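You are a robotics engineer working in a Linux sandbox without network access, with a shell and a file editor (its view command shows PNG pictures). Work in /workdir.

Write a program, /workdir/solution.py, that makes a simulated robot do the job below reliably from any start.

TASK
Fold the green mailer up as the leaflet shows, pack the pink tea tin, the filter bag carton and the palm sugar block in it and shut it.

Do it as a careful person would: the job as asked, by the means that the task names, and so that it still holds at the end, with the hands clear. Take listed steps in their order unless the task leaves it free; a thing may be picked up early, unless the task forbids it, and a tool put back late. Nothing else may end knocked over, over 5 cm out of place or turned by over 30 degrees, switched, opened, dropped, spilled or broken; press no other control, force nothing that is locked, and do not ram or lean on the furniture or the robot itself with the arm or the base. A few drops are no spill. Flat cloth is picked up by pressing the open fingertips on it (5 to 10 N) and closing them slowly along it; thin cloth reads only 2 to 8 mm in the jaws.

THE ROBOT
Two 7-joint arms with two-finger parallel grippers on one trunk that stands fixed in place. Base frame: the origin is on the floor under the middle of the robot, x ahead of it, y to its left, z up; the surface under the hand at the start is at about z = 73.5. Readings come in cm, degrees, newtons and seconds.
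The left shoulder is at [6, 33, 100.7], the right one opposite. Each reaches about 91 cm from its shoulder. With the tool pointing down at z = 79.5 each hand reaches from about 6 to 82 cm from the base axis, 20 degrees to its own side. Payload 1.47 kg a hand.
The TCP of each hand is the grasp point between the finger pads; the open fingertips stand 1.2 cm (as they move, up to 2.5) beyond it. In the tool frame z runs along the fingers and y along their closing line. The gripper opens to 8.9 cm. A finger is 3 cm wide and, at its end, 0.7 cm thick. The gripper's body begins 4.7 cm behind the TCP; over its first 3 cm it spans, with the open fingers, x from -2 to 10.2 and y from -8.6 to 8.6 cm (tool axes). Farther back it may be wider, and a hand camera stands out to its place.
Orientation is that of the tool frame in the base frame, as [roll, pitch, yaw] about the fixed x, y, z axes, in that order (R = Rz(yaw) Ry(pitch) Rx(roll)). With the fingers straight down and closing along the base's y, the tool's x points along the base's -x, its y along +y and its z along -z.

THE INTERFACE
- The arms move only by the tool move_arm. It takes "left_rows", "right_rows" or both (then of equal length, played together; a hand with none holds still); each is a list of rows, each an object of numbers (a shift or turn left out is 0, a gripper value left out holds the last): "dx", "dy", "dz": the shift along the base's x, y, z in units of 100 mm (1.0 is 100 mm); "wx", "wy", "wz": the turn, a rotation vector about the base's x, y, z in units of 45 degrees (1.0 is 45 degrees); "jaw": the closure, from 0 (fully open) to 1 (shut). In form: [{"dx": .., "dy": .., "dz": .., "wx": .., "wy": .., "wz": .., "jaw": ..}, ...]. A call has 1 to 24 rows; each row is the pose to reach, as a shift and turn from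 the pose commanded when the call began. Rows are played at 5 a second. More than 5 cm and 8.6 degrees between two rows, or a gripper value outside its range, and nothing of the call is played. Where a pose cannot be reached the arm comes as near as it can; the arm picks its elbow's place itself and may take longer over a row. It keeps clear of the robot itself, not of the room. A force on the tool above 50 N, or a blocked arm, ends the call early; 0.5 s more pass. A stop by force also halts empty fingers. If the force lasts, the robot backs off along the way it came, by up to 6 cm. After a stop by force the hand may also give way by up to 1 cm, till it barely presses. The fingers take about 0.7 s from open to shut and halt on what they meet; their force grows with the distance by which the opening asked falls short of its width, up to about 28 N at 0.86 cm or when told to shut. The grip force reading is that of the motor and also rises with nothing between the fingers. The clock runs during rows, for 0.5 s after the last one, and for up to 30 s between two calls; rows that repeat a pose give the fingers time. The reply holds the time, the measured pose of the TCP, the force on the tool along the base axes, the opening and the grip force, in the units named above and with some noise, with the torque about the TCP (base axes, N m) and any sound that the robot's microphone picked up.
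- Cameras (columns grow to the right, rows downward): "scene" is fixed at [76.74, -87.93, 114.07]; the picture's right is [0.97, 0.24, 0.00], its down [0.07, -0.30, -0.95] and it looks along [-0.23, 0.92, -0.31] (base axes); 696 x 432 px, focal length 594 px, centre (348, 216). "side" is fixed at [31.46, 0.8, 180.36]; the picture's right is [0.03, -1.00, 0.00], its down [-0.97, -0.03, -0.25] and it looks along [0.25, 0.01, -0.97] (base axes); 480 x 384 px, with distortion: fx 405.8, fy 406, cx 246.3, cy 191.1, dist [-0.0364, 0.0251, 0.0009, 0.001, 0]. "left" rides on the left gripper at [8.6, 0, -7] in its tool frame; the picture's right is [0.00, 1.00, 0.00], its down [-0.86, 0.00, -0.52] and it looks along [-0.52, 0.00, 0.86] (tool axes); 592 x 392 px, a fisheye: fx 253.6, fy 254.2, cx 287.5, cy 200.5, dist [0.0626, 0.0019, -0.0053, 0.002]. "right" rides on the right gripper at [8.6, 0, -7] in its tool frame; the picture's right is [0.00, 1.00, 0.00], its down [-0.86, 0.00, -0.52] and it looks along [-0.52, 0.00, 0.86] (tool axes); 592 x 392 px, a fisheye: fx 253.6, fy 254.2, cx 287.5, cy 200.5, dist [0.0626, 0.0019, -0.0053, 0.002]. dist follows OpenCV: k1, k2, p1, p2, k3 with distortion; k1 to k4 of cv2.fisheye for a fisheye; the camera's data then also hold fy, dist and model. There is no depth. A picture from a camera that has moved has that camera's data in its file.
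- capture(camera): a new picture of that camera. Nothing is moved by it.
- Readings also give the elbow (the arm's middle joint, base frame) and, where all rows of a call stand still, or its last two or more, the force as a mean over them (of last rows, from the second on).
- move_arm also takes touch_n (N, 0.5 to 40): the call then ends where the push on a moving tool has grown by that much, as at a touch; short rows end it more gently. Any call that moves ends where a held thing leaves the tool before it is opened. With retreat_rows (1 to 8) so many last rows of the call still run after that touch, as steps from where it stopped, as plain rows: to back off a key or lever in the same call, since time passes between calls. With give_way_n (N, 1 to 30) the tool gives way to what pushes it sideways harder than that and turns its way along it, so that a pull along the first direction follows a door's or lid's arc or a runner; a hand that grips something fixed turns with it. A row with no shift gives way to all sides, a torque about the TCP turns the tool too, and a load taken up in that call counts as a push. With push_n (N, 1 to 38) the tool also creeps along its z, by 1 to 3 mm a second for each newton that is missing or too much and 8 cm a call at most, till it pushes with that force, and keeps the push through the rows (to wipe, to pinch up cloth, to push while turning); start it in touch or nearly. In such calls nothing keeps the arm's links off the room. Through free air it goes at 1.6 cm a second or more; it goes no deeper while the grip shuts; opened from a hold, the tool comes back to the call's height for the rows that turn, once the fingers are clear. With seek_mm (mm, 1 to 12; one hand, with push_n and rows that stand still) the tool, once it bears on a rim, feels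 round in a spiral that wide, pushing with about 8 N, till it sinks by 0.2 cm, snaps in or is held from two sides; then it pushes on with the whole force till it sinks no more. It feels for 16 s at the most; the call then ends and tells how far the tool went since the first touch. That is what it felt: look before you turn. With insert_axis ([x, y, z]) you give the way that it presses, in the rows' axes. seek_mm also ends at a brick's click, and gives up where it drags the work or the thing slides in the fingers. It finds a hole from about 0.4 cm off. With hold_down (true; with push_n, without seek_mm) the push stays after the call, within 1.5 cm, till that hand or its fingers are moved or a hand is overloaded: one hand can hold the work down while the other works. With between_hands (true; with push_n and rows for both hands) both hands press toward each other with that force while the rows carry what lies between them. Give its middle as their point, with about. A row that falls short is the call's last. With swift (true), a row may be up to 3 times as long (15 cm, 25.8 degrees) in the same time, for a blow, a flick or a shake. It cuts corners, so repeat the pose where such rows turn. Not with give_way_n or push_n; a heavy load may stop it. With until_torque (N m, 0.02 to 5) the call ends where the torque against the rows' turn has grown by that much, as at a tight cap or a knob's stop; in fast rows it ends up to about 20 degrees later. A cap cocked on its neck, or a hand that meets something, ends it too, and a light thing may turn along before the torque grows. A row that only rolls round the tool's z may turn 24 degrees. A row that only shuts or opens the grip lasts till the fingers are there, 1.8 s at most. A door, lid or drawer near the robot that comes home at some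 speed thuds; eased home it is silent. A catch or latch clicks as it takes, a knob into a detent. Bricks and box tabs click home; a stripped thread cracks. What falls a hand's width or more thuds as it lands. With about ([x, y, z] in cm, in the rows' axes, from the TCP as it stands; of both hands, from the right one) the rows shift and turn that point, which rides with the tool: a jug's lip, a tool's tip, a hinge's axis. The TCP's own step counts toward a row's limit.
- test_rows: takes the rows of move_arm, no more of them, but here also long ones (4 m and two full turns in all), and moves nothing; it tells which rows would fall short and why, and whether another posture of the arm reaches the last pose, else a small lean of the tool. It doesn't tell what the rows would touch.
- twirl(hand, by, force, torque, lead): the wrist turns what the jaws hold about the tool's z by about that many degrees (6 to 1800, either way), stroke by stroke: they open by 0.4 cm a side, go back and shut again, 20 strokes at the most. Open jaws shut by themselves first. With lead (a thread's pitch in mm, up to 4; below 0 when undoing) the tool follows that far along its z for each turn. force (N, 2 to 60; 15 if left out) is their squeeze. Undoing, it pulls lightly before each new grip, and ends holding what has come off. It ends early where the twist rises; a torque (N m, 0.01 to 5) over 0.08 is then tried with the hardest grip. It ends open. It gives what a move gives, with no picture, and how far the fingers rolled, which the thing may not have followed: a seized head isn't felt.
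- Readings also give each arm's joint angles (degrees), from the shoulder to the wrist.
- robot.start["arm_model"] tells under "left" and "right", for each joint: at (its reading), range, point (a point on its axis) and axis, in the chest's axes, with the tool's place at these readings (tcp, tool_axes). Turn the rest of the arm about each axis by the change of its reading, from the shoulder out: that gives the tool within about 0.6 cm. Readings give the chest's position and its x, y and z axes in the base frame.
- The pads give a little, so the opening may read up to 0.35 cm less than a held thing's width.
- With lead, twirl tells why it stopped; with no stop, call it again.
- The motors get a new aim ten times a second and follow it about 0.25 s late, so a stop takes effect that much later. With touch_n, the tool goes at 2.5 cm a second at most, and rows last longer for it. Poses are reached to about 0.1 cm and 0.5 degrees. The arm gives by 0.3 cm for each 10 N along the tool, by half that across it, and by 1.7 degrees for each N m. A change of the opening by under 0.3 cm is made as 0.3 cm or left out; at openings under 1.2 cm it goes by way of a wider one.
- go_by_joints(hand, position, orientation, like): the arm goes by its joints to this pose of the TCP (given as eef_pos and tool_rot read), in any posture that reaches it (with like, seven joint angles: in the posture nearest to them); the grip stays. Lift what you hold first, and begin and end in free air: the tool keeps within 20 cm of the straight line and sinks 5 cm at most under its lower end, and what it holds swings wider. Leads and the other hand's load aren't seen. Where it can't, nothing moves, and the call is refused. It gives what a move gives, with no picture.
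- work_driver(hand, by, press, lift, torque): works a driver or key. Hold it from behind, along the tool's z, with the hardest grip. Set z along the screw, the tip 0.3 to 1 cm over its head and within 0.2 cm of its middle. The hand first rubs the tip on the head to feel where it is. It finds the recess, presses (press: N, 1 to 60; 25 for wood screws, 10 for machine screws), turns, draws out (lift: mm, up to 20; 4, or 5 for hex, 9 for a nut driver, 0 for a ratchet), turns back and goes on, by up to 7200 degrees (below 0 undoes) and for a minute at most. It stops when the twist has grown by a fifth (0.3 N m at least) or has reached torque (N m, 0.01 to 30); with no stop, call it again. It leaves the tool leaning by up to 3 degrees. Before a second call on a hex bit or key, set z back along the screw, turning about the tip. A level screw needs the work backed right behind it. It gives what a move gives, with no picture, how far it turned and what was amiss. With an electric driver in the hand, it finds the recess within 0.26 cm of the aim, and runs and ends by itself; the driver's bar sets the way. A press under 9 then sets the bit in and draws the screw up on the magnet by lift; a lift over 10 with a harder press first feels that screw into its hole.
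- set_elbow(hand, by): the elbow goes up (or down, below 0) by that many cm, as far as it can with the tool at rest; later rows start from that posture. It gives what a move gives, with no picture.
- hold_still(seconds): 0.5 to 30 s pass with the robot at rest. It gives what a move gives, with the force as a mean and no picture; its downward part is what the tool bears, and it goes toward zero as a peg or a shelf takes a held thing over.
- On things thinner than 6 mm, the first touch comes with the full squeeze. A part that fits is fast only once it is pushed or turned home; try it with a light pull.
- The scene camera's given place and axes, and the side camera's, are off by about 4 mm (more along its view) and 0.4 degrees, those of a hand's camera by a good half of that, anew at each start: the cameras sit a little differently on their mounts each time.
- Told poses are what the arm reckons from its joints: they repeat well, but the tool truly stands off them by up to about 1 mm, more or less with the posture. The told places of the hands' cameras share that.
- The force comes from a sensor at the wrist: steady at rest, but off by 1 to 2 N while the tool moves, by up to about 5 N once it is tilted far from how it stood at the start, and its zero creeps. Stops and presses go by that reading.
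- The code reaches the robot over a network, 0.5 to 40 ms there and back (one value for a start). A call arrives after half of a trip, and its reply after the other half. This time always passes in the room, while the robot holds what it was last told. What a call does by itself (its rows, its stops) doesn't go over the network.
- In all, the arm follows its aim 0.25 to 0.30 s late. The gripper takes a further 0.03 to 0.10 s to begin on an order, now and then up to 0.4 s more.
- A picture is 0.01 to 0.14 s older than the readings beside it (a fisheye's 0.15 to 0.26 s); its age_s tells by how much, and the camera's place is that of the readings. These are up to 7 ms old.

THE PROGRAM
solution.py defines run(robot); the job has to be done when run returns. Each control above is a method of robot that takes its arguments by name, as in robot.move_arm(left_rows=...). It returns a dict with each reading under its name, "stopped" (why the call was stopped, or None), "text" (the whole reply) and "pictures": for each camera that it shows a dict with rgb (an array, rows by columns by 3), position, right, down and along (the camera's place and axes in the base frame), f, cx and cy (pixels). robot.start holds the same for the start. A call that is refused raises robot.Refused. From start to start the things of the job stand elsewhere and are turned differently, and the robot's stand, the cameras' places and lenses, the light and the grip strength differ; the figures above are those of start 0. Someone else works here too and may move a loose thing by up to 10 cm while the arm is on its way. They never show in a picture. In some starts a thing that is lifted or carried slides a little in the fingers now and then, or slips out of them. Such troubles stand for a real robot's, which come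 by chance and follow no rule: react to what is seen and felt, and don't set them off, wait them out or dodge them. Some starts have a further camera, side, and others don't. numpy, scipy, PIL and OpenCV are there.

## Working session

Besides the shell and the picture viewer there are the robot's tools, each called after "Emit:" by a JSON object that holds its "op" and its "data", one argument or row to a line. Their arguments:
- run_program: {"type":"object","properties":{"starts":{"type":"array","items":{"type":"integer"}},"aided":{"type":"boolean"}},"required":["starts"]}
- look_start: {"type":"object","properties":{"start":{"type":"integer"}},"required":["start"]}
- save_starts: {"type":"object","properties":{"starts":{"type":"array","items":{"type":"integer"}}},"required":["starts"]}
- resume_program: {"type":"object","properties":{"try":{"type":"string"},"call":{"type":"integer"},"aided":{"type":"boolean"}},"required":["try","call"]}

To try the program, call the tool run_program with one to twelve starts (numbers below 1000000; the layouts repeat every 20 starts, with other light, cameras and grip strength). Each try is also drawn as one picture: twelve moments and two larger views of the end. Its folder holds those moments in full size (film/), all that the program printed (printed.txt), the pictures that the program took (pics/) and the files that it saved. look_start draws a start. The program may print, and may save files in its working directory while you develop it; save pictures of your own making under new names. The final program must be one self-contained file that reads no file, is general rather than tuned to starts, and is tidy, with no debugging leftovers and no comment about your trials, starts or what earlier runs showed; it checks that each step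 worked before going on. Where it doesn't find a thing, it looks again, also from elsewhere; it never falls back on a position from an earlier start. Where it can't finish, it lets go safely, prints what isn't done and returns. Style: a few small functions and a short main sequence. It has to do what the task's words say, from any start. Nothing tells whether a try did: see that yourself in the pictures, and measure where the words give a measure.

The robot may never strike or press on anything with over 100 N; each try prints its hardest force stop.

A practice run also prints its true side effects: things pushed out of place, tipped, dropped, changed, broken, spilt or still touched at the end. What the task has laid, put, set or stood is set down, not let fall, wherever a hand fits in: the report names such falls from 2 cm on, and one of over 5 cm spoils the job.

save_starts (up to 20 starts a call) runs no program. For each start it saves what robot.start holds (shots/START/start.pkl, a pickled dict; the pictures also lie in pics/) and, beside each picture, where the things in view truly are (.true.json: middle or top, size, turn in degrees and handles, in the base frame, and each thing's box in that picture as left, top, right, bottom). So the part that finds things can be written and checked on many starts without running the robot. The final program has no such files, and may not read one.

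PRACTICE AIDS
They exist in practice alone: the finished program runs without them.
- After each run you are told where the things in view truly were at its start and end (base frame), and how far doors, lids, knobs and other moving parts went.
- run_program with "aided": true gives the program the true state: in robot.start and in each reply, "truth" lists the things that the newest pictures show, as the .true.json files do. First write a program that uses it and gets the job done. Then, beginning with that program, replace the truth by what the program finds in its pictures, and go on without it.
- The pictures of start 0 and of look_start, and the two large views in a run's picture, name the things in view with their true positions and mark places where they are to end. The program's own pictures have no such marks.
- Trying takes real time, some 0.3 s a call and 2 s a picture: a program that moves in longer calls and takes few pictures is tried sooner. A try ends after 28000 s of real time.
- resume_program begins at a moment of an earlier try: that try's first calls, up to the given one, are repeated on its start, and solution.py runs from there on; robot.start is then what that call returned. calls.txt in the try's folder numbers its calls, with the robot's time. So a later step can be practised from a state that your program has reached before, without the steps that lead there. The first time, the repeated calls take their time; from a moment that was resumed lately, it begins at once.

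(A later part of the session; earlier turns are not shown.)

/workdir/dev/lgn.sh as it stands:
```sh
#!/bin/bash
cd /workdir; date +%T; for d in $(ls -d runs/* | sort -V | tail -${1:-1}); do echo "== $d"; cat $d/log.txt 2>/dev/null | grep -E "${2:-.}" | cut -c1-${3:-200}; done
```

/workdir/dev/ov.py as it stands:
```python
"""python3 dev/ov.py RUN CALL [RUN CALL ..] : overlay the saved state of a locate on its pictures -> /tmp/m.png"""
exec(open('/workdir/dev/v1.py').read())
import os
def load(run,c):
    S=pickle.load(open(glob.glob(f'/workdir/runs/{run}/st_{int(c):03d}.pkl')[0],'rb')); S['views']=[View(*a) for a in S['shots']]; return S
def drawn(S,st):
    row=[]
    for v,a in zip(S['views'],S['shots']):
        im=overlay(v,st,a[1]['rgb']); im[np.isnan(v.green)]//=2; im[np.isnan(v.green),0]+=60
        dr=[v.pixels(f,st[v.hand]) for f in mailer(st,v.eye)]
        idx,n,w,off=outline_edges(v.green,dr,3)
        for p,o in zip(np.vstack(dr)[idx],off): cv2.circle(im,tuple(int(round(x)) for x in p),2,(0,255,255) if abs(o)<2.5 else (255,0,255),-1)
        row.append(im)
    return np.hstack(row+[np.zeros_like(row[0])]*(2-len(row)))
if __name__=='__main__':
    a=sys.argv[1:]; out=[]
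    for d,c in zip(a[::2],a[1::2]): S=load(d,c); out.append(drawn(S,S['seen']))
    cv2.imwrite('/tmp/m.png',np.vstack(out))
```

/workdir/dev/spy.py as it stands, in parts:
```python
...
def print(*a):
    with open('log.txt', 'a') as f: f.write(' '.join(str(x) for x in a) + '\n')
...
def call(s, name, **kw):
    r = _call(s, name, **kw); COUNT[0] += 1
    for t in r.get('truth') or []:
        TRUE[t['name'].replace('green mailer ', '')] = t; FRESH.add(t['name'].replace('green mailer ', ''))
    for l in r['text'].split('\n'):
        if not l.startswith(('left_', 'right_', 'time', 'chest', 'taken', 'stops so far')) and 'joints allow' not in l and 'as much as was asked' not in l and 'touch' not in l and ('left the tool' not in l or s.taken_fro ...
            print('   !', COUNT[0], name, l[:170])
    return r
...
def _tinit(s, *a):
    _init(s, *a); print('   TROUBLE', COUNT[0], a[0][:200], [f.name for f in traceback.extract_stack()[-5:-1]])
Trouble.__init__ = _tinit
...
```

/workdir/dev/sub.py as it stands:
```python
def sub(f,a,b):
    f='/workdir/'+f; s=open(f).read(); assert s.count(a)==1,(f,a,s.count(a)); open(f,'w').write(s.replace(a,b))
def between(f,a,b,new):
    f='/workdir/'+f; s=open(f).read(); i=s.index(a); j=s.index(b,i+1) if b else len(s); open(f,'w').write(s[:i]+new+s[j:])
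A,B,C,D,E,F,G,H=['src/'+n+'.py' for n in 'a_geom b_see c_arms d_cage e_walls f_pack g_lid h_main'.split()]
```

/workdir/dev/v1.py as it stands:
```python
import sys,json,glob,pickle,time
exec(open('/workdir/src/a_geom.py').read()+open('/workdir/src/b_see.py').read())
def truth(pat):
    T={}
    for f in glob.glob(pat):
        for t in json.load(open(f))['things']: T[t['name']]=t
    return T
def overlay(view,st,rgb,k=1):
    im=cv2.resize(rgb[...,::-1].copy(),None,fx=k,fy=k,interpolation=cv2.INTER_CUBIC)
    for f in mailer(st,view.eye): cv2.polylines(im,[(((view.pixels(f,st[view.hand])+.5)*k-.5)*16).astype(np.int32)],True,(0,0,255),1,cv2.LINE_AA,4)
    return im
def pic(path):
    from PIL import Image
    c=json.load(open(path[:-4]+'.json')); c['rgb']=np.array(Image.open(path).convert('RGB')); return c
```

Emit:
{"op": "run_program", "data": {
  "starts": [20,26,31,32,35,39],
  "aided": true
}}

```text
start 20: the program ran to its end; ended at 636 s after 409 calls; force stops 0; side effects: none; picture: runs/064_start20/film.png
truly, at the start (base frame, cm): green mailer middle [50.1, 0.3, 73.6], turned 23.0 degrees; pink tea tin middle [73.7, -24.1, 75.4], turned 98.0 degrees; green mailer inside top [50.0, 0.7, 73.8], turned 23.0 degrees; filter bag carton middle [64.8, -24.8, 75.3], turned 89.0 degrees; palm sugar block middle [55.8, -25.4, 75.3], turned 97.0 degrees; green mailer back wall middle [46.6, 8.7, 73.6], turned to -0.0 degrees (shut 90.0, open 0.0); green mailer right back ear middle [57.3, 13.1, 73.6], turned to 0.0 degrees (shut 90.0, open 0.0); green mailer right outer wall middle [61.6, 5.2, 73.6], turned to -0.0 degrees (shut 90.0, open 0.0); green mailer lid middle [43.1, 16.9, 73.6], turned to -0.0 degrees (shut 90.0, open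 0.0); green mailer right lid wing middle [52.8, 21.0, 73.6], turned to 0.0 degrees (shut 90.0, open 0.0); green mailer right wall top middle [64.8, 6.6, 73.6], turned to 0.0 degrees (shut 90.0, open 0.0); green mailer right inner wall middle [68.0, 7.9, 73.6], turned to 0.0 degrees (shut 90.0, open 0.0); green mailer left back ear middle [35.9, 4.0, 73.6], turned to 0.0 degrees (shut 90.0, open 0.0); green mailer front wall middle [53.6, -8.0, 73.6], turned to 0.0 degrees (shut 90.0, open 0.0); green mailer right front ear middle [64.3, -3.4, 73.6], turned to -0.0 degrees (shut 90.0, open 0.0); green mailer left lid wing middle [33.4, 12.8, 73.6], turned to 0.0 degrees (shut 90.0, open 0.0)
truly, at the end (base frame, cm): green mailer middle [56.5, 21.3, 73.6], turned -35.0 degrees; pink tea tin middle [73.7, -24.1, 75.4], turned 98.0 degrees; green mailer inside top [56.8, 21.6, 73.8], turned -35.0 degrees; filter bag carton middle [64.8, -24.8, 75.3], turned 89.0 degrees; palm sugar block middle [53.6, 26.7, 74.7], turned -125.0 degrees; green mailer tuck flap middle [57.3, 22.4, 93.4], turned to 1.0 degrees (shut 90.0, open 0.0); green mailer lid middle [58.9, 24.6, 85.4], turned to 18.7 degrees (shut 90.0, open 0.0); green mailer left lid wing middle [50.3, 30.7, 85.4], turned to 0.6 degrees (shut 90.0, open 0.0); green mailer left wall top middle [49.2, 26.5, 79.9], turned to 92.9 degrees (shut 90.0, open 0.0); green mailer front wall middle [53.1, 16.5, 76.8], turned to 90.0 degrees (shut 90.0, open 0.0); green mailer right lid wing middle [67.5, 18.6, 85.5], turned to -1.0 degrees (shut 90.0, open 0.0); green mailer left front ear middle [47.3, 23.9, 76.7], turned to 89.5 degrees (shut 90.0, open 0.0); green mailer right wall top middle [63.9, 16.1, 79.9], turned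 to 92.5 degrees (shut 90.0, open 0.0); green mailer left inner wall middle [49.5, 26.3, 76.8], turned to 86.5 degrees (shut 90.0, open 0.0); green mailer left outer wall middle [48.9, 26.7, 76.8], turned to 89.6 degrees (shut 90.0, open 0.0); green mailer right front ear middle [62.0, 13.4, 76.7], turned to 89.5 degrees (shut 90.0, open 0.0)
truly, parts that move: green mailer back wall turns from 90 (shut) to 0 (open) degrees: -0 at the start, -0 to 153.7 on the way, 90.2 at the end; green mailer right back ear turns from 90 (shut) to 0 (open) degrees: 0 at the start, -49 to 160.7 on the way, 89.5 at the end; green mailer right outer wall turns from 90 (shut) to 0 (open) degrees: -0 at the start, -0 to 90.4 on the way, 89.6 at the end; green mailer lid turns from 90 (shut) to 0 (open) degrees: -0 at the start, -2.5 to 44.8 on the way, 18.7 at the end; green mailer right lid wing turns from 90 (shut) to 0 (open) degrees: 0 at the start, -1.9 to 0.1 on the way, -1 at the end; green mailer right wall top turns from 90 (shut) to 0 (open) degrees: 0 at the start, 0 to 97.9 on the way, 92.5 at the end; green mailer right inner wall turns from 90 (shut) to 0 (open) degrees: 0 at the start, 0 to 109.5 on the way, 86.8 at the end; green mailer left back ear turns from 90 (shut) to 0 (open) degrees: 0 at the start, -49 to 158 on the way, 89.5 at the end

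start 26: the program ran to its end; ended at 425 s after 261 calls; force stops 0; side effects: none; picture: runs/064_start26/film.png
truly, at the start (base frame, cm): green mailer middle [64.3, 13.6, 73.6], turned 10.0 degrees; pink tea tin middle [67.3, -7.5, 75.4], turned 124.0 degrees; green mailer inside top [64.2, 14.0, 73.8], turned 10.0 degrees; filter bag carton middle [59.5, -12.0, 75.3], turned 115.0 degrees; palm sugar block middle [51.7, -16.5, 75.3], turned 123.0 degrees; order board middle [59.5, -12.0, 73.9], turned 120.0 degrees; green mailer left inner wall middle [45.2, 10.2, 73.6], turned to 0.0 degrees (shut 90.0, open 0.0); green mailer left wall top middle [48.6, 10.8, 73.6], turned to 0.0 degrees (shut 90.0, open 0.0); green mailer left outer wall middle [52.0, 11.4, 73.6], turned to -0.0 degrees (shut 90.0, open 0.0); green mailer left back ear middle [51.3, 20.4, 73.6], turned to 0.0 degrees (shut 90.0, open 0.0); green mailer left front ear middle [54.5, 2.8, 73.6], turned to -0.0 degrees (shut 90.0, open 0.0); green mailer left lid wing middle [50.8, 29.5, 73.6], turned to 0.0 degrees (shut 90.0, open 0.0); green mailer back wall middle [62.7, 22.6, 73.6], turned to -0.0 degrees (shut 90.0, open 0.0); green mailer lid middle [61.1, 31.3, 73.6], turned to -0.0 degrees (shut 90.0, open 0.0); green mailer front wall middle [65.9, 4.8, 73.6], turned to 0.0 degrees (shut 90.0, open 0.0); green mailer tuck flap middle [59.6, 39.7, 73.6], turned to -0.0 degrees (shut 90.0, open 0.0)
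truly, at the end (base frame, cm): green mailer middle [50.4, 16.7, 73.6], turned -90.0 degrees; pink tea tin middle [67.3, -7.5, 75.4], turned 124.0 degrees; green mailer inside top [50.8, 16.7, 73.8], turned -90.0 degrees; filter bag carton middle [59.5, -12.0, 75.3], turned 115.0 degrees; palm sugar block middle [50.6, 22.0, 74.7], turned -180.0 degrees; green mailer right lid wing middle [56.6, 6.1, 85.8], turned to -1.4 degrees (shut 90.0, open 0.0); order board middle [59.5, -12.0, 73.9], turned 120.0 degrees; green mailer left lid wing middle [56.5, 27.2, 85.8], turned to 1.0 degrees (shut 90.0, open 0.0); green mailer tuck flap middle [56.7, 16.7, 94.2], turned to 0.8 degrees (shut 90.0, open 0.0); green mailer right wall top middle [50.4, 7.6, 80.0], turned to 88.3 degrees (shut 90.0, open 0.0); green mailer left wall top middle [50.4, 25.7, 79.9], turned to 93.7 degrees (shut 90.0, open 0.0); green mailer right back ear middle [53.7, 7.6, 76.7], turned to 89.5 degrees (shut 90.0, open 0.0); green mailer lid middle [56.5, 16.7, 85.7], turned to -1.0 degrees (shut 90.0, open 0.0); green mailer right outer wall middle [50.4, 7.3, 76.8], turned to 89.6 degrees (shut 90.0, open 0.0); green mailer right inner wall middle [50.4, 8.0, 76.9], turned to 91.0 degrees (shut 90.0, open 0.0); green mailer left front ear middle [47.1, 25.7, 76.7], turned to 89.5 degrees (shut 90.0, open 0.0)
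truly, parts that move: green mailer left inner wall turns from 90 (shut) to 0 (open) degrees: 0 at the start, 0 to 110.5 on the way, 85.7 at the end; green mailer left wall top turns from 90 (shut) to 0 (open) degrees: 0 at the start, -0.6 to 93.9 on the way, 93.7 at the end; green mailer left outer wall turns from 90 (shut) to 0 (open) degrees: -0 at the start, -0.8 to 90.4 on the way, 89.6 at the end; green mailer left back ear turns from 90 (shut) to 0 (open) degrees: 0 at the start, -37.1 to 152.8 on the way, 89.5 at the end; green mailer left front ear turns from 90 (shut) to 0 (open) degrees: -0 at the start, -27.9 to 150.8 on the way, 89.5 at the end; green mailer left lid wing turns from 90 (shut) to 0 (open) degrees: 0 at the start, 0 to 1.1 on the way, 1 at the end; green mailer back wall turns from 90 (shut) to 0 (open) degrees: -0 at the start, -0 to 150.7 on the way, 89.4 at the end; green mailer lid turns from 90 (shut) to 0 (open) degrees: -0 at the start, -2.2 to 10.9 on the way, -1 at the end

start 31: the program ran to its end; ended at 712 s after 440 calls; force stops 0; side effects: none; picture: runs/064_start31/film.png
truly, at the start (base frame, cm): green mailer middle [60.5, 26.4, 73.6], turned -99.0 degrees; pink tea tin middle [56.9, -26.9, 75.4], turned 3.0 degrees; green mailer inside top [60.9, 26.3, 73.8], turned -99.0 degrees; filter bag carton middle [57.1, -17.9, 75.3], turned -6.0 degrees; palm sugar block middle [57.3, -8.9, 75.3], turned 2.0 degrees; green mailer front wall middle [51.6, 27.8, 73.6], turned to 0.0 degrees (shut 90.0, open 0.0); green mailer right front ear middle [49.8, 16.4, 73.6], turned to -0.0 degrees (shut 90.0, open 0.0); order board middle [57.1, -17.9, 73.9], turned -1.0 degrees; green mailer right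 outer wall middle [58.5, 14.0, 73.6], turned to -0.0 degrees (shut 90.0, open 0.0); green mailer right wall top middle [57.9, 10.6, 73.6], turned to 0.0 degrees (shut 90.0, open 0.0); green mailer left front ear middle [53.6, 39.3, 73.6], turned to -0.0 degrees (shut 90.0, open 0.0); green mailer right inner wall middle [57.3, 7.2, 73.6], turned to 0.0 degrees (shut 90.0, open 0.0); green mailer left outer wall middle [62.6, 38.7, 73.6], turned to -0.0 degrees (shut 90.0, open 0.0); green mailer back wall middle [69.5, 24.9, 73.6], turned to -0.0 degrees (shut 90.0, open 0.0); green mailer right back ear middle [67.4, 13.4, 73.6], turned to 0.0 degrees (shut 90.0, open 0.0); green mailer left wall top middle [63.1, 42.1, 73.6], turned to 0.0 degrees (shut 90.0, open 0.0)
truly, at the end (base frame, cm): green mailer middle [52.1, 17.0, 73.6], turned -87.0 degrees; pink tea tin middle [55.0, 15.7, 74.8], turned 93.0 degrees; filter bag carton middle [49.8, 15.6, 74.7], turned 94.0 degrees; palm sugar block middle [52.0, 22.9, 74.7], turned -178.0 degrees; green mailer right wall top middle [52.5, 8.0, 79.9], turned to 91.7 degrees (shut 90.0, open 0.0); green mailer left wall top middle [51.7, 26.0, 79.9], turned to 92.4 degrees (shut 90.0, open 0.0); green mailer right lid wing middle [52.6, 8.8, 77.4], turned to 89.7 degrees (shut 90.0, open 0.0); green mailer right outer wall middle [52.6, 7.7, 76.8], turned to 89.6 degrees (shut 90.0, open 0.0); green mailer right inner wall middle [52.5, 8.4, 76.8], turned to 87.7 degrees (shut 90.0, open 0.0); green mailer left lid wing middle [51.8, 25.2, 77.4], turned to 90.2 degrees (shut 90.0, open 0.0); green mailer lid middle [52.2, 17.0, 79.7], turned to 91.1 degrees (shut 90.0, open 0.0); green mailer left outer wall middle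 [51.7, 26.3, 76.8], turned to 89.6 degrees (shut 90.0, open 0.0); green mailer left front ear middle [48.4, 25.9, 76.7], turned to 89.5 degrees (shut 90.0, open 0.0); green mailer left inner wall middle [51.7, 25.6, 76.8], turned to 86.9 degrees (shut 90.0, open 0.0); green mailer right back ear middle [55.8, 8.2, 76.6], turned to 89.5 degrees (shut 90.0, open 0.0); green mailer left back ear middle [54.9, 26.2, 76.6], turned to 89.5 degrees (shut 90.0, open 0.0)
truly, parts that move: green mailer front wall turns from 90 (shut) to 0 (open) degrees: 0 at the start, 0 to 147.5 on the way, 89.5 at the end; green mailer right front ear turns from 90 (shut) to 0 (open) degrees: -0 at the start, -29.7 to 152.8 on the way, 89.5 at the end; green mailer right outer wall turns from 90 (shut) to 0 (open) degrees: -0 at the start, -0 to 90.4 on the way, 89.6 at the end; green mailer right wall top turns from 90 (shut) to 0 (open) degrees: 0 at the start, 0 to 98.5 on the way, 91.7 at the end; green mailer left front ear turns from 90 (shut) to 0 (open) degrees: -0 at the start, -29.7 to 150.7 on the way, 89.5 at the end; green mailer right inner wall turns from 90 (shut) to 0 (open) degrees: 0 at the start, 0 to 110.1 on the way, 87.7 at the end; green mailer left outer wall turns from 90 (shut) to 0 (open) degrees: -0 at the start, -1.1 to 90.4 on the way, 89.6 at the end; green mailer back wall turns from 90 (shut) to 0 (open) degrees: -0 at the start, -0.2 to 149.4 on the way, 90.9 at the end

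start 32: the program ran to its end; ended at 391 s after 261 calls; force stops 1, the hardest at 58 N; side effects: none; picture: runs/064_start32/film.png
truly, at the start (base frame, cm): green mailer middle [49.6, 13.2, 73.6], turned 67.0 degrees; pink tea tin middle [60.2, -12.9, 75.4], turned -179.0 degrees; green mailer inside top [49.2, 13.4, 73.8], turned 67.0 degrees; filter bag carton middle [59.7, -21.8, 75.3], turned 172.0 degrees; palm sugar block middle [59.2, -30.8, 75.3], turned 180.0 degrees; order board middle [59.7, -21.8, 73.9], turned 177.0 degrees; green mailer back wall middle [41.2, 16.8, 73.6], turned to -0.0 degrees (shut 90.0, open 0.0); green mailer lid middle [33.1, 20.3, 73.6], turned to -0.0 degrees (shut 90.0, open 0.0); green mailer right back ear middle [46.0, 27.4, 73.6], turned to 0.0 degrees (shut 90.0, open 0.0); green mailer right lid wing middle [37.2, 30.0, 73.6], turned to 0.0 degrees (shut 90.0, open 0.0); green mailer right outer wall middle [54.5, 24.7, 73.6], turned to -0.0 degrees (shut 90.0, open 0.0); green mailer left back ear middle [36.8, 6.1, 73.6], turned to 0.0 degrees (shut 90.0, open 0.0); green mailer left lid wing middle [28.8, 10.7, 73.6], turned to 0.0 degrees (shut 90.0, open 0.0); green mailer right wall top middle [55.9, 27.9, 73.6], turned to 0.0 degrees (shut 90.0, open 0.0); green mailer left outer wall middle [44.6, 1.7, 73.6], turned to -0.0 degrees (shut 90.0, open 0.0); green mailer tuck flap middle [25.3, 23.7, 73.6], turned to -0.0 degrees (shut 90.0, open 0.0)
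truly, at the end (base frame, cm): green mailer middle [48.3, 21.6, 73.6], turned -92.0 degrees; pink tea tin middle [60.2, -12.9, 75.4], turned -179.0 degrees; green mailer inside top [48.7, 21.6, 73.8], turned -92.0 degrees; filter bag carton middle [59.7, -21.8, 75.3], turned 172.0 degrees; palm sugar block middle [59.2, -30.8, 75.3], turned 180.0 degrees; green mailer tuck flap middle [54.7, 21.4, 94.2], turned to 0.8 degrees (shut 90.0, open 0.0); green mailer left lid wing middle [54.8, 31.9, 85.8], turned to 1.0 degrees (shut 90.0, open 0.0); green mailer lid middle [54.5, 21.4, 85.7], turned to 0.3 degrees (shut 90.0, open 0.0); green mailer right lid wing middle [54.2, 10.8, 85.8], turned to 0.0 degrees (shut 90.0, open 0.0); green mailer left wall top middle [48.5, 30.6, 79.9], turned to 93.4 degrees (shut 90.0, open 0.0); green mailer front wall middle [42.4, 21.7, 76.8], turned to 90.1 degrees (shut 90.0, open 0.0); green mailer right front ear middle [41.1, 10.3, 76.7], turned to -19.7 degrees (shut 90.0, open 0.0); green mailer left front ear middle [45.3, 30.7, 76.7], turned to 89.5 degrees (shut 90.0, open 0.0); green mailer left outer wall middle [48.6, 30.9, 76.8], turned to 89.6 degrees (shut 90.0, open 0.0); green mailer left inner wall middle [48.5, 30.2, 76.8], turned to 85.9 degrees (shut 90.0, open 0.0); green mailer left back ear middle [51.9, 30.5, 76.8], turned to 89.5 degrees (shut 90.0, open 0.0)
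truly, parts that move: green mailer back wall turns from 90 (shut) to 0 (open) degrees: -0 at the start, -0 to 151.8 on the way, 88.2 at the end; green mailer lid turns from 90 (shut) to 0 (open) degrees: -0 at the start, -0.2 to 11 on the way, 0.3 at the end; green mailer right back ear turns from 90 (shut) to 0 (open) degrees: 0 at the start, -41.6 to 0 on the way, -16.4 at the end; green mailer right lid wing turns from 90 (shut) to 0 (open) degrees: 0 at the start, 0 to 0 on the way, 0 at the end; green mailer right outer wall turns from 90 (shut) to 0 (open) degrees: -0 at the start, -0 to 6.6 on the way, 0 at the end; green mailer left back ear turns from 90 (shut) to 0 (open) degrees: 0 at the start, -41.6 to 153.9 on the way, 89.5 at the end; green mailer left lid wing turns from 90 (shut) to 0 (open) degrees: 0 at the start, 0 to 1 on the way, 1 at the end; green mailer right wall top turns from 90 (shut) to 0 (open) degrees: 0 at the start, -0.2 to 0.4 on the way, 0.2 at the end

start 35: the program ran to its end; ended at 481 s after 293 calls; force stops 0; side effects: none; picture: runs/064_start35/film.png
truly, at the start (base frame, cm): green mailer middle [40.8, 27.4, 73.6], turned -155.0 degrees; pink tea tin middle [64.4, -21.6, 75.4], turned 57.0 degrees; green mailer inside top [40.9, 27.0, 73.8], turned -155.0 degrees; filter bag carton middle [57.3, -16.1, 75.3], turned 48.0 degrees; palm sugar block middle [50.2, -10.7, 75.3], turned 56.0 degrees; green mailer back wall middle [44.6, 19.1, 73.6], turned to -0.0 degrees (shut 90.0, open 0.0); green mailer left back ear middle [55.1, 24.1, 73.6], turned to 0.0 degrees (shut 90.0, open 0.0); green mailer left outer wall middle [52.1, 32.6, 73.6], turned to -0.0 degrees (shut 90.0, open 0.0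); green mailer lid middle [48.3, 11.1, 73.6], turned to -0.0 degrees (shut 90.0, open 0.0); green mailer left lid wing middle [57.9, 15.4, 73.6], turned to 0.0 degrees (shut 90.0, open 0.0); green mailer left wall top middle [55.3, 34.1, 73.6], turned to 0.0 degrees (shut 90.0, open 0.0); order board middle [57.3, -16.1, 73.9], turned 53.0 degrees; green mailer left inner wall middle [58.4, 35.5, 73.6], turned to 0.0 degrees (shut 90.0, open 0.0); green mailer front wall middle [37.0, 35.6, 73.6], turned to 0.0 degrees (shut 90.0, open 0.0); green mailer right back ear middle [34.0, 14.4, 73.6], turned to 0.0 degrees (shut 90.0, open 0.0); green mailer left front ear middle [47.6, 40.3, 73.6], turned to -0.0 degrees (shut 90.0, open 0.0)
truly, at the end (base frame, cm): green mailer middle [47.8, 24.3, 73.6], turned -90.0 degrees; pink tea tin middle [64.4, -21.6, 75.4], turned 57.0 degrees; green mailer inside top [48.2, 24.3, 73.8], turned -90.0 degrees; filter bag carton middle [57.3, -16.1, 75.3], turned 48.0 degrees; palm sugar block middle [50.2, -10.7, 75.3], turned 56.0 degrees; green mailer tuck flap middle [56.4, 24.3, 94.0], turned to 0.7 degrees (shut 90.0, open 0.0); green mailer left lid wing middle [55.3, 34.9, 85.7], turned to 1.4 degrees (shut 90.0, open 0.0); green mailer lid middle [55.3, 24.3, 85.6], turned to 0.4 degrees (shut 90.0, open 0.0); green mailer right lid wing middle [55.3, 13.8, 85.7], turned to 0.0 degrees (shut 90.0, open 0.0); green mailer front wall middle [41.8, 24.3, 76.8], turned to 87.4 degrees (shut 90.0, open 0.0); green mailer right front ear middle [41.1, 12.8, 76.6], turned to -16.2 degrees (shut 90.0, open 0.0); green mailer left front ear middle [44.4, 33.4, 76.8], turned to 88.8 degrees (shut 90.0, open 0.0); green mailer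 left back ear middle [51.6, 33.1, 77.0], turned to 94.5 degrees (shut 90.0, open 0.0); green mailer left inner wall middle [47.8, 43.7, 74.2], turned to 0.7 degrees (shut 90.0, open 0.0); green mailer back wall middle [54.2, 24.3, 76.8], turned to 82.3 degrees (shut 90.0, open 0.0); green mailer left wall top middle [47.8, 40.3, 73.7], turned to 8.2 degrees (shut 90.0, open 0.0)
truly, parts that move: green mailer back wall turns from 90 (shut) to 0 (open) degrees: -0 at the start, -0 to 151.9 on the way, 82.3 at the end; green mailer left back ear turns from 90 (shut) to 0 (open) degrees: 0 at the start, -42.2 to 158.4 on the way, 94.5 at the end; green mailer left outer wall turns from 90 (shut) to 0 (open) degrees: -0 at the start, -0.2 to 7.3 on the way, 0 at the end; green mailer lid turns from 90 (shut) to 0 (open) degrees: -0 at the start, -0.1 to 11.2 on the way, 0.4 at the end; green mailer left lid wing turns from 90 (shut) to 0 (open) degrees: 0 at the start, 0 to 1.4 on the way, 1.4 at the end; green mailer left wall top turns from 90 (shut) to 0 (open) degrees: 0 at the start, -0.6 to 8.2 on the way, 8.2 at the end; green mailer left inner wall turns from 90 (shut) to 0 (open) degrees: 0 at the start, 0 to 4 on the way, 0.7 at the end; green mailer front wall turns from 90 (shut) to 0 (open) degrees: 0 at the start, 0 to 149.2 on the way, 87.4 at the end

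start 39: the program ran to its end; ended at 678 s after 455 calls; force stops 1, the hardest at 50 N; side effects: none; picture: runs/064_start39/film.png
truly, at the start (base frame, cm): green mailer middle [41.4, 22.1, 73.6], turned -40.0 degrees; pink tea tin middle [62.0, -19.5, 75.4], turned -13.0 degrees; green mailer inside top [41.7, 22.4, 73.8], turned -40.0 degrees; filter bag carton middle [64.7, -10.9, 75.3], turned -22.0 degrees; palm sugar block middle [67.3, -2.3, 75.3], turned -14.0 degrees; order board middle [64.7, -10.9, 73.9], turned -17.0 degrees; green mailer front wall middle [35.7, 15.2, 73.6], turned to 0.0 degrees (shut 90.0, open 0.0); green mailer right outer wall middle [51.0, 14.1, 73.6], turned to -0.0 degrees (shut 90.0, open 0.0); green mailer back wall middle [47.3, 29.0, 73.6], turned to -0.0 degrees (shut 90.0, open 0.0); green mailer right front ear middle [44.6, 7.8, 73.6], turned to -0.0 degrees (shut 90.0, open 0.0); green mailer right wall top middle [53.7, 11.8, 73.6], turned to 0.0 degrees (shut 90.0, open 0.0); green mailer right back ear middle [56.1, 21.5, 73.6], turned to 0.0 degrees (shut 90.0, open 0.0); green mailer left outer wall middle [31.8, 30.1, 73.6], turned to -0.0 degrees (shut 90.0, open 0.0); green mailer left front ear middle [26.8, 22.7, 73.6], turned to -0.0 degrees (shut 90.0, open 0.0); green mailer right inner wall middle [56.3, 9.6, 73.6], turned to 0.0 degrees (shut 90.0, open 0.0); green mailer left back ear middle [38.2, 36.4, 73.6], turned to 0.0 degrees (shut 90.0, open 0.0)
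truly, at the end (base frame, cm): green mailer middle [48.8, 19.7, 73.6], turned -87.0 degrees; pink tea tin middle [52.1, 18.9, 74.8], turned 93.0 degrees; green mailer inside top [49.2, 19.8, 73.8], turned -87.0 degrees; filter bag carton middle [47.2, 18.6, 74.7], turned 93.0 degrees; palm sugar block middle [51.2, 25.8, 74.7], turned -177.0 degrees; green mailer tuck flap middle [52.7, 20.0, 94.0], turned to 12.4 degrees (shut 90.0, open 0.0); green mailer lid middle [54.1, 20.0, 85.7], turned to 6.6 degrees (shut 90.0, open 0.0); green mailer right lid wing middle [54.8, 9.5, 85.7], turned to -1.2 degrees (shut 90.0, open 0.0); green mailer left lid wing middle [53.5, 30.5, 85.7], turned to 0.5 degrees (shut 90.0, open 0.0); green mailer right wall top middle [49.3, 10.7, 80.0], turned to 86.3 degrees (shut 90.0, open 0.0); green mailer left wall top middle [48.3, 28.7, 79.9], turned to 93.5 degrees (shut 90.0, open 0.0); green mailer front wall middle [42.9, 19.4, 76.8], turned to 90.9 degrees (shut 90.0, open 0.0); green mailer right inner wall middle [49.3, 11.1, 76.9], turned to 93.0 degrees (shut 90.0, open 0.0); green mailer right front ear middle [46.1, 10.6, 76.6], turned to 89.5 degrees (shut 90.0, open 0.0); green mailer right outer wall middle [49.3, 10.4, 76.8], turned to 89.6 degrees (shut 90.0, open 0.0); green mailer back wall middle [54.7, 20.1, 76.8], turned to 89.3 degrees (shut 90.0, open 0.0)
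truly, parts that move: green mailer front wall turns from 90 (shut) to 0 (open) degrees: 0 at the start, 0 to 149.2 on the way, 90.9 at the end; green mailer right outer wall turns from 90 (shut) to 0 (open) degrees: -0 at the start, -0 to 90.4 on the way, 89.6 at the end; green mailer back wall turns from 90 (shut) to 0 (open) degrees: -0 at the start, -0.1 to 154 on the way, 89.3 at the end; green mailer right front ear turns from 90 (shut) to 0 (open) degrees: -0 at the start, -37.3 to 148.8 on the way, 89.5 at the end; green mailer right wall top turns from 90 (shut) to 0 (open) degrees: 0 at the start, -0.1 to 98.5 on the way, 86.3 at the end; green mailer right back ear turns from 90 (shut) to 0 (open) degrees: 0 at the start, -50.3 to 160.9 on the way, 89.5 at the end; green mailer left outer wall turns from 90 (shut) to 0 (open) degrees: -0 at the start, -0.4 to 90.4 on the way, 89.6 at the end; green mailer left front ear turns from 90 (shut) to 0 (open) degrees: -0 at the start, -37.3 to 146.4 on the way, 89.5 at the end
```

```bash
cd /workdir; dev/lgn.sh 6 "TROUBLE|CRASH|END|wings|room|^cal|stop|False|Not done|!.*(stopp|reach|thud)|^[a-z_]+:"
```

```text
18:29:21
== runs/064_start20
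room {'near': 31.0, 'far': 79.0, 'board': -17.5, 'middle': [65.3, -25.4]}
cal 0.99 err[0.14,0.07 0.4]
   TROUBLE 160 the tabs of the left wall did not click home ['attempt', 'attempt', 'close_side', 'roll_side']
close_side: the tabs of the left wall did not click home
#163 278s stop L[-9.02,-2.93,9.98] F[-0.0,-0.9,-0.8] R[5.73,-6.09,3.27] F[0.4,0.4,0.0]
   TROUBLE 176 the mailer is not seen ['grip_front', 'confirm', 'locate', 'locate']
close_side: the mailer is not seen
#179 294s stop L[-17.92,-3.93,28.01] F[-0.3,-0.4,-0.1] R[3.95,-6.88,9.20] F[0.4,0.4,0.2]
   TROUBLE 192 the mailer is not seen ['grip_front', 'confirm', 'locate', 'locate']
close_side: the mailer is not seen
#195 307s stop L[-17.80,-3.93,28.02] F[-0.3,-0.3,-0.2] R[3.95,-7.04,8.98] F[0.5,0.2,-0.1]
   TROUBLE 302 the palm sugar block is not in its place ['run', 'attempt', 'attempt', 'pack']
pack: the palm sugar block is not in its place
#305 505s stop L[-19.60,-9.99,27.93] F[-0.3,-0.5,0.1] R[-3.34,-1.69,22.05] F[0.3,0.5,0.1]
   ! 339 move_arm right hand out of reach, approached as far as the arm can: row 3 (row 3: the arm is stretched; short by 1.7 cm and 0.0 degrees)
   TROUBLE 339 a move fell short: out of reach, approached as far as the arm can: row 3 (row 3: the arm is stretched; short by 1.7 cm and 0.0 degrees) ['pack', 'pick', 'go', 'move']
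pack: a move fell short: out of reach, approached as far as the arm can: row 3 (row 3: the arm is stretched; short by 1.7 cm and 0.0 degrees)
#342 556s stop L[-20.00,-8.42,28.02] F[-0.3,-0.6,-0.1] R[-4.21,4.87,17.01] F[4.2,-2.1,14.5]
   ! 377 move_arm right hand out of reach, approached as far as the arm can: row 3 (row 3: the arm is stretched; short by 0.9 cm and 0.0 degrees)
   TROUBLE 377 a move fell short: out of reach, approached as far as the arm can: row 3 (row 3: the arm is stretched; short by 0.9 cm and 0.0 degrees) ['pack', 'pick', 'go', 'move']
pack: a move fell short: out of reach, approached as far as the arm can: row 3 (row 3: the arm is stretched; short by 0.9 cm and 0.0 degrees)
#380 610s stop L[-19.94,-8.10,27.96] F[-0.7,-0.4,0.0] R[-4.75,4.93,16.24] F[1.7,1.9,8.3]
   TROUBLE 386 the mailer is not seen ['attempt', 'overview', 'locate', 'locate']
pack: the mailer is not seen
#389 621s stop L[-26.79,10.04,37.99] F[-0.8,0.0,0.0] R[27.17,9.55,37.94] F[0.2,0.9,0.0]
   TROUBLE 402 the mailer has been moved ['pack', 'slide', 'grip_front', 'confirm']
pack: the mailer has been moved
#405 633s stop L[-2.94,-12.83,8.97] F[-0.5,0.2,0.2] R[18.55,-37.58,37.95] F[0.9,0.1,0.0]
   END front=90.0 lid=18.7 tuck=1.0 LFE=89.5 LW=0.6 LO=89.6 LT=92.9 LI=86.5 RFE=89.5 RW=-1.0 RT=92.5
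step pack palm sugar block False #409
Not done: pack the palm sugar block, pack the pink tea tin, pack the filter bag carton, crease the tuck, fold the right wing, fold the left wing, shut the lid
== runs/064_start26
room {'near': 42.5, 'far': 96.5, 'board': 0.5, 'middle': [59.8, -12.2]}
cal 0.99 err[-0.06,-0.08 0.1]
   ! 230 move_arm right hand out of reach, approached as far as the arm can: row 3 (row 3: the arm is stretched; short by 0.8 cm and 1.0 degrees)
   TROUBLE 230 a move fell short: out of reach, approached as far as the arm can: row 3 (row 3: the arm is stretched; short by 0.8 cm and 1.0 degrees) ['pack', 'pick', 'go', 'move']
pack: a move fell short: out of reach, approached as far as the arm can: row 3 (row 3: the arm is stretched; short by 0.8 cm and 1.0 degrees)
#233 409s stop L[-19.90,-8.58,28.02] F[-0.0,-0.1,0.4] R[23.97,16.76,6.42] F[-0.1,-0.1,-0.2]
   ! 235 move_arm right hand out of reach, approached as far as the arm can: row 4 (row 4: the arm is stretched; short by 3.4 cm and 0.0 degrees)
   TROUBLE 235 a move fell short: out of reach, approached as far as the arm can: row 4 (row 4: the arm is stretched; short by 3.4 cm and 0.0 degrees) ['back_off', 'back_off', 'rise', 'move']
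   ! 236 move_arm right hand out of reach, approached as far as the arm can: row 2 (row 2: the arm is stretched; short by 1.1 cm and 0.0 degrees)
   TROUBLE 236 a move fell short: out of reach, approached as far as the arm can: row 2 (row 2: the arm is stretched; short by 1.1 cm and 0.0 degrees) ['attempt', 'overview', 'rise', 'move']
pack: a move fell short: out of reach, approached as far as the arm can: row 2 (row 2: the arm is stretched; short by 1.1 cm and 0.0 degrees)
#239 413s stop L[-19.89,-8.58,28.02] F[-0.0,-0.2,0.3] R[24.57,15.13,16.62] F[-0.1,0.0,-0.3]
   ! 241 move_arm right hand out of reach, approached as far as the arm can: row 2 (row 2: the arm is stretched; short by 2.8 cm and 0.0 degrees)
   TROUBLE 241 a move fell short: out of reach, approached as far as the arm can: row 2 (row 2: the arm is stretched; short by 2.8 cm and 0.0 degrees) ['back_off', 'back_off', 'rise', 'move']
   ! 242 move_arm right hand out of reach, approached as far as the arm can: row 2 (row 2: the arm is stretched; short by 2.3 cm and 0.0 degrees)
   TROUBLE 242 a move fell short: out of reach, approached as far as the arm can: row 2 (row 2: the arm is stretched; short by 2.3 cm and 0.0 degrees) ['attempt', 'overview', 'rise', 'move']
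pack: a move fell short: out of reach, approached as far as the arm can: row 2 (row 2: the arm is stretched; short by 2.3 cm and 0.0 degrees)
#245 416s stop L[-19.90,-8.59,28.03] F[-0.2,-0.1,0.1] R[24.78,14.63,18.77] F[-0.5,-0.2,0.1]
   ! 247 move_arm right hand out of reach, approached as far as the arm can: row 2 (row 2: the arm is stretched; short by 2.1 cm and 0.0 degrees)
   TROUBLE 247 a move fell short: out of reach, approached as far as the arm can: row 2 (row 2: the arm is stretched; short by 2.1 cm and 0.0 degrees) ['back_off', 'back_off', 'rise', 'move']
   ! 248 move_arm right hand out of reach, approached as far as the arm can: row 2 (row 2: the arm is stretched; short by 1.9 cm and 0.0 degrees)
   TROUBLE 248 a move fell short: out of reach, approached as far as the arm can: row 2 (row 2: the arm is stretched; short by 1.9 cm and 0.0 degrees) ['attempt', 'overview', 'rise', 'move']
pack: a move fell short: out of reach, approached as far as the arm can: row 2 (row 2: the arm is stretched; short by 1.9 cm and 0.0 degrees)
#251 420s stop L[-19.90,-8.59,28.03] F[-0.2,-0.3,0.2] R[24.98,14.17,20.55] F[-0.3,0.0,-0.6]
   ! 253 move_arm right hand out of reach, approached as far as the arm can: row 2 (row 2: the arm is stretched; short by 3.3 cm and 0.0 degrees)
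   TROUBLE 253 a move fell short: out of reach, approached as far as the arm can: row 2 (row 2: the arm is stretched; short by 3.3 cm and 0.0 degrees) ['back_off', 'back_off', 'rise', 'move']
   ! 254 move_arm right hand out of reach, approached as far as the arm can: row 2 (row 2: the arm is stretched; short by 3.1 cm and 0.0 degrees)
   TROUBLE 254 a move fell short: out of reach, approached as far as the arm can: row 2 (row 2: the arm is stretched; short by 3.1 cm and 0.0 degrees) ['attempt', 'overview', 'rise', 'move']
pack: a move fell short: out of reach, approached as far as the arm can: row 2 (row 2: the arm is stretched; short by 3.1 cm and 0.0 degrees)
#257 423s stop L[-19.90,-8.59,28.03] F[-0.1,-0.2,0.3] R[25.03,14.01,21.42] F[-0.2,-0.1,-0.4]
   ! 259 move_arm right hand out of reach, approached as far as the arm can: row 2 (row 2: the arm is stretched; short by 2.9 cm and 0.0 degrees)
   TROUBLE 259 a move fell short: out of reach, approached as far as the arm can: row 2 (row 2: the arm is stretched; short by 2.9 cm and 0.0 degrees) ['back_off', 'back_off', 'rise', 'move']
   END lid=-1.0 tuck=0.8 LFE=89.5 LW=1.0 LT=93.7 RBE=89.5 RW=-1.4 RO=89.6 RT=88.3 RI=91.0
step pack pink tea tin False #261
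Not done: pack the pink tea tin, pack the filter bag carton, crease the tuck, fold the right wing, fold the left wing, shut the lid
== runs/064_start31
room {'near': 42.5, 'far': 96.5, 'board': -4.0, 'middle': [57.1, -17.9]}
cal 0.99 err[0.05,-0.01 -0.2]
   TROUBLE 230 the mailer is not seen ['grip_front', 'confirm', 'locate', 'locate']
pack: the mailer is not seen
#233 410s stop L[-3.02,-6.92,9.02] F[0.3,1.3,0.5] R[44.38,-0.37,37.98] F[0.1,-0.4,-0.5]
   TROUBLE 372 the mailer is not seen ['grip_front', 'confirm', 'locate', 'locate']
fold_wing: the mailer is not seen
#375 608s stop L[-4.04,-7.01,8.97] F[-0.8,0.1,0.7] R[22.10,7.23,28.00] F[0.1,-0.5,-0.9]
   wings tuck=59.7 lid=-3.0 LW=90.3 RW=89.8
   END lid=91.1 LFE=89.5 LBE=89.5 LW=90.2 LO=89.6 LT=92.4 LI=86.9 RBE=89.5 RW=89.7 RO=89.6 RT=91.7 RI=87.7
== runs/064_start32
room {'near': 22.5, 'far': 79.0, 'board': -8.0, 'middle': [59.7, -22.7]}
cal 0.99 err[-0.02,-0.02 -0.1]
   ! 187 move_arm stopped in row 8 (left hand): the force on the tool passed its limit at 58 N (the readings are from after the stop); the commanded pose is now the measured one
   TROUBLE 187 a move fell short: stopped in row 8 (left hand): the force on the tool passed its limit at 58 N (the readings are from after the stop); the commanded pose is now the measured one ['clos
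close_side: a move fell short: stopped in row 8 (left hand): the force on the tool passed its limit at 58 N (the readings are from after the stop); the commanded pose is now the measured one
#190 322s stop L[-8.34,0.85,7.20] F[-0.6,-4.0,9.4] R[4.28,-5.26,3.20] F[0.4,0.7,0.8]
   TROUBLE 203 the mailer is not seen ['grip_front', 'confirm', 'locate', 'locate']
close_side: the mailer is not seen
#206 342s stop L[-18.08,-4.45,28.01] F[-0.6,-0.4,0.2] R[3.96,-7.10,8.94] F[-0.4,0.2,0.0]
   TROUBLE 219 the mailer is not seen ['grip_front', 'confirm', 'locate', 'locate']
close_side: the mailer is not seen
#222 356s stop L[-18.05,-4.04,27.99] F[-0.4,-0.3,-0.1] R[3.87,-7.19,8.89] F[-0.6,-0.0,0.0]
   TROUBLE 235 the mailer is not seen ['grip_front', 'confirm', 'locate', 'locate']
close_side: the mailer is not seen
#238 372s stop L[-18.06,-4.54,27.99] F[-0.4,-0.2,0.2] R[3.83,-7.11,8.95] F[-0.7,-0.2,-0.1]
   TROUBLE 254 the mailer is not seen ['take_sides', 'steady', 'locate', 'locate']
close_side: the mailer is not seen
#257 387s stop L[-17.81,-4.00,28.06] F[-0.7,-0.3,0.3] R[3.98,-5.92,3.29] F[-0.9,-0.3,0.2]
   END front=90.1 lid=0.3 tuck=0.8 LFE=89.5 LBE=89.5 LW=1.0 LO=89.6 LT=93.4 LI=85.9 RFE=-19.7 RW=0.0
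step close_side left False #261
Not done: close the left side, close the right side, pack the palm sugar block, pack the pink tea tin, pack the filter bag carton, crease the tuck, fold the right wing, fold the left wing, shut the li
== runs/064_start35
room {'near': 22.0, 'far': 78.5, 'board': -3.5, 'middle': [57.6, -16.9]}
cal 0.99 err[0.02,0.07 -0.5]
   TROUBLE 165 the tabs of the left wall did not click home ['attempt', 'attempt', 'close_side', 'roll_side']
close_side: the tabs of the left wall did not click home
#168 294s stop L[-9.03,-3.06,9.97] F[-0.3,0.2,-0.3] R[5.25,-6.11,3.19] F[0.2,-0.1,-0.2]
   TROUBLE 196 the mailer is not seen ['attempt', 'close_side', 'locate', 'locate']
close_side: the mailer is not seen
#199 343s stop L[-20.96,-0.06,12.09] F[-0.5,0.2,-0.1] R[3.84,-5.81,3.30] F[-0.0,0.1,-0.2]
   TROUBLE 227 the mailer is not seen ['attempt', 'close_side', 'locate', 'locate']
close_side: the mailer is not seen
#230 393s stop L[-20.88,0.03,11.94] F[-0.1,-0.3,-0.2] R[3.75,-5.87,3.27] F[0.3,0.2,0.0]
   TROUBLE 258 the mailer is not seen ['attempt', 'close_side', 'locate', 'locate']
close_side: the mailer is not seen
#261 443s stop L[-21.03,0.08,11.97] F[-0.1,0.2,-0.2] R[4.22,-5.88,3.21] F[0.2,0.1,-0.1]
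   TROUBLE 286 the mailer is not seen ['grip_front', 'confirm', 'locate', 'locate']
close_side: the mailer is not seen
#289 478s stop L[-17.84,-4.03,27.99] F[-0.1,0.2,-0.1] R[4.00,-6.99,9.01] F[0.2,0.2,-0.3]
   END front=87.4 back=82.3 lid=0.4 tuck=0.7 LFE=88.8 LBE=94.5 LW=1.4 LT=8.2 LI=0.7 RFE=-16.2 RW=0.0
step close_side left False #293
Not done: close the left side, close the right side, pack the palm sugar block, pack the pink tea tin, pack the filter bag carton, crease the tuck, fold the right wing, fold the left wing, shut the li
== runs/064_start39
room {'near': 27.5, 'far': 82.5, 'board': 4.0, 'middle': [64.7, -11.0]}
cal 0.99 err[0.00,0.12 0.3]
   ! 99 move_arm stopped in row 5 (left hand): the force on the tool passed its limit at 50 N (the readings are from after the stop); the commanded pose is now the measured one
   TROUBLE 99 a move fell short: stopped in row 5 (left hand): the force on the tool passed its limit at 50 N (the readings are from after the stop); the commanded pose is now the measured one ['raise
raise_front: a move fell short: stopped in row 5 (left hand): the force on the tool passed its limit at 50 N (the readings are from after the stop); the commanded pose is now the measured one
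#102 147s stop L[-2.23,2.92,0.85] F[-0.8,1.0,2.2] R[-2.41,-13.60,0.04] F[-0.2,0.7,1.1]
   TROUBLE 356 the filter bag carton is not in its place ['run', 'attempt', 'attempt', 'pack']
pack: the filter bag carton is not in its place
#359 582s stop L[-19.95,-8.02,27.97] F[-0.7,-0.3,0.0] R[3.29,-0.10,22.00] F[-0.1,1.0,-0.6]
   TROUBLE 382 the filter bag carton has been moved ['attempt', 'attempt', 'pack', 'pick']
pack: the filter bag carton has been moved
#385 615s stop L[-20.14,-8.18,27.97] F[-0.9,0.2,-0.2] R[1.45,3.47,14.32] F[0.3,0.8,-3.1]
   TROUBLE 405 the filter bag carton is not found ['attempt', 'pack', 'pick', 'seek']
pack: the filter bag carton is not found
#408 638s stop L[-20.17,-7.73,28.00] F[-0.8,-0.1,0.0] R[1.81,-4.07,28.02] F[-0.2,0.8,-0.1]
   TROUBLE 427 the filter bag carton is not found ['attempt', 'pack', 'pick', 'seek']
pack: the filter bag carton is not found
#430 658s stop L[-19.71,-8.22,28.00] F[-0.8,-0.1,0.1] R[1.80,-4.01,27.97] F[0.1,0.7,-0.3]
   TROUBLE 449 the filter bag carton is not found ['attempt', 'pack', 'pick', 'seek']
pack: the filter bag carton is not found
#452 677s stop L[-20.11,-8.16,27.97] F[-0.9,-0.2,0.2] R[1.85,-4.10,28.01] F[-0.2,0.8,-0.2]
   END front=90.9 back=89.3 lid=6.6 tuck=12.4 LW=0.5 LT=93.5 RFE=89.5 RW=-1.2 RO=89.6 RT=86.3 RI=93.0
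step pack filter bag carton False #455
Not done: pack the filter bag carton, crease the tuck, fold the right wing, fold the left wing, shut the lid
```

```bash
cd /workdir; python3 - <<'E'
exec(open('/workdir/dev/sub.py').read())
sub('dev/spy.py',"print('   TROUBLE', COUNT[0], a[0][:200], [f.name for f in traceback.extract_stack()[-5:-1]])","print('   TROUBLE', COUNT[0], a[0].replace('a move fell short: ', '').replace('approached as far as the arm can', '')[:95], '<', *[f'{f.name}:{f.lineno}' for f in traceback.extract_stack()[-5:-1][::-1] if f.name not in ('move', 'go', 'locate', 'attempt', 'run')])")
sub('dev/spy.py',"and 'touch' not in l and","and 'touch' not in l and 'out of reach' not in l and 'passed its limit' not in l and")
E
f(){ awk -v a=$2 -v b=$3 '/^#/{n=substr($1,2)+0} n>=a&&n<=b' runs/064_start$1/log.txt | grep -v "^[a-z_]*:" | cut -c1-170; }; echo 20; f 20 125 176; f 20 270 305; echo 35; f 35 130 168; echo 32; f 32 155 190; echo 39; f 39 335 359;  f 39 85 102
```

```text
20
#131 206s stand_by [48.1,15.3,-90.1] q0.96 err[-0.12,0.26 -0.1]
#134 208s confirm [48.8,15.3,-88.7] q0.72 err[-0.07,0.96 1.3] front=83/88.2 RFE=-14/-21.3 RBE=-13/-21.2
#137 210s steady [48.7,15.3,-89.1] q0.85 err[0.02,0.06 -0.1] RBE=-15/-21.2
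#149 242s close_side [48.7,17.1,-87.5] q0.72 err[-1.82,0.18 1.5] RFE=-16/-21.3 RBE=-14/-20.3
   TROUBLE 160 the tabs of the left wall did not click home ['attempt', 'attempt', 'close_side', 'roll_side']
#163 278s stop L[-9.02,-2.93,9.98] F[-0.0,-0.9,-0.8] R[5.73,-6.09,3.27] F[0.4,0.4,0.0]
#169 288s overview [49.0,15.4,-89.3] q0.69 err[-0.14,0.32 -0.3] LFE=90/72.3 LBE=90/77.6 LO=92/0.4 LT=90/-0.1 LI=90/0.0
#173 292s stand_by [49.0,15.5,-89.3] q0.86 err[-0.23,0.27 -0.3] LFE=90/72.3 LBE=90/77.6 LT=90/-0.1 LI=90/0.0
   TROUBLE 176 the mailer is not seen ['grip_front', 'confirm', 'locate', 'locate']
#176 294s confirm [49.0,15.5,-89.3] q0.58 err[-0.23,0.27 -0.3] LFE=90/72.3 LBE=90/77.6
#273 466s stand_by [50.1,15.1,-88.6] q0.91 err[0.00,0.67 1.4]
#275 good palm s 0.87,0.82 0.2,0.1,-0.4,0.0 ([55.8, -25.4, 75.3], 0)
#278 good palm s 0.84,0.86 0.0,-0.1,0.1,-0.0 ([55.8, -25.4, 75.3], 0)
#280 good palm s 0.87,0.90 -0.1,-0.2,-0.1,-0.2 ([55.8, -25.4, 75.3], 0)
#287 486s put [49.9,15.2,-87.4] q0.76 err[-0.10,0.55 2.6]
#290 489s put [49.6,15.1,-89.5] q0.75 err[-0.04,0.17 0.5] tilt1
#302 505s pack [51.3,15.4,-90.0] q0.83 err[-0.02,1.66 -0.0] front=79/90.1 back=98/89.4 lid=-8/-1.0
#302 good palm s 0.86,0.85 0.2,-0.0,-0.3,0.0 ([49.7, 20.8, 74.7], 0)
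   TROUBLE 302 the palm sugar block is not in its place ['run', 'attempt', 'attempt', 'pack']
#305 505s stop L[-19.60,-9.99,27.93] F[-0.3,-0.5,0.1] R[-3.34,-1.69,22.05] F[0.3,0.5,0.1]
35
#136 223s stand_by [47.9,25.1,-89.9] q0.95 err[-0.26,0.01 0.1]
#139 225s confirm [48.1,24.9,-89.3] q0.74 err[-0.07,0.23 0.7]
#142 227s steady [48.0,24.9,-89.5] q0.86 err[0.01,-0.12 -0.5]
#154 259s close_side [48.1,26.2,-87.7] q0.65 err[-1.33,0.08 1.3] RBE=-12/-17.0
   TROUBLE 165 the tabs of the left wall did not click home ['attempt', 'attempt', 'close_side', 'roll_side']
#168 294s stop L[-9.03,-3.06,9.97] F[-0.3,0.2,-0.3] R[5.25,-6.11,3.19] F[0.2,-0.1,-0.2]
32
#159 254s stand_by [48.0,20.3,-90.0] q0.97 err[-0.08,0.07 -0.0]
#162 257s confirm [48.5,20.0,-88.0] q0.75 err[0.18,0.64 2.0]
#165 259s steady [48.3,20.2,-88.6] q0.87 err[0.12,-0.20 -0.6]
#177 290s close_side [48.3,20.3,-88.2] q0.84 err[-0.03,-0.08 -0.2]
   ! 187 move_arm heard: click, click
   ! 187 move_arm stopped in row 8 (left hand): the force on the tool passed its limit at 58 N (the readings are from after the stop); the commanded pose is now the measu
   TROUBLE 187 a move fell short: stopped in row 8 (left hand): the force on the tool passed its limit at 58 N (the readings are from after the stop); the commanded pose 
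#190 322s stop L[-8.34,0.85,7.20] F[-0.6,-4.0,9.4] R[4.28,-5.26,3.20] F[0.4,0.7,0.8]
39
#336 good filter 0.87,0.86 -0.1,-0.1,-0.4,0.1 ([64.7, -10.9, 75.3], 0)
#344 569s put [48.5,18.9,-88.8] q0.79 err[-0.22,0.33 1.2]
#347 572s put [48.3,18.8,-89.9] q0.75 err[-0.09,0.14 0.1]
#356 582s pack [48.4,18.8,-89.8] q0.83 err[-0.06,0.20 0.2]
#356 good filter 0.54,0.49 none ([45.9, 17.5, 74.7], 0)
   TROUBLE 356 the filter bag carton is not in its place ['run', 'attempt', 'attempt', 'pack']
#359 582s stop L[-19.95,-8.02,27.97] F[-0.7,-0.3,0.0] R[3.29,-0.10,22.00] F[-0.1,1.0,-0.6]
#89 132s stand_by [51.5,22.9,3.4] q0.98 err[0.05,0.14 0.4] front=-0/0.1
#93 136s confirm [51.6,22.9,3.4] q0.95 err[0.07,0.05 0.4]
   ! 99 move_arm stopped in row 5 (left hand): the force on the tool passed its limit at 50 N (the readings are from after the stop); the commanded pose is now the measur
   TROUBLE 99 a move fell short: stopped in row 5 (left hand): the force on the tool passed its limit at 50 N (the readings are from after the stop); the commanded pose i
#102 147s stop L[-2.23,2.92,0.85] F[-0.8,1.0,2.2] R[-2.41,-13.60,0.04] F[-0.2,0.7,1.1]
```

```bash
cd /workdir; python3 dev/ov.py 064_start20 149 064_start20 302 064_start31 230
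```

```text
(no output)
```

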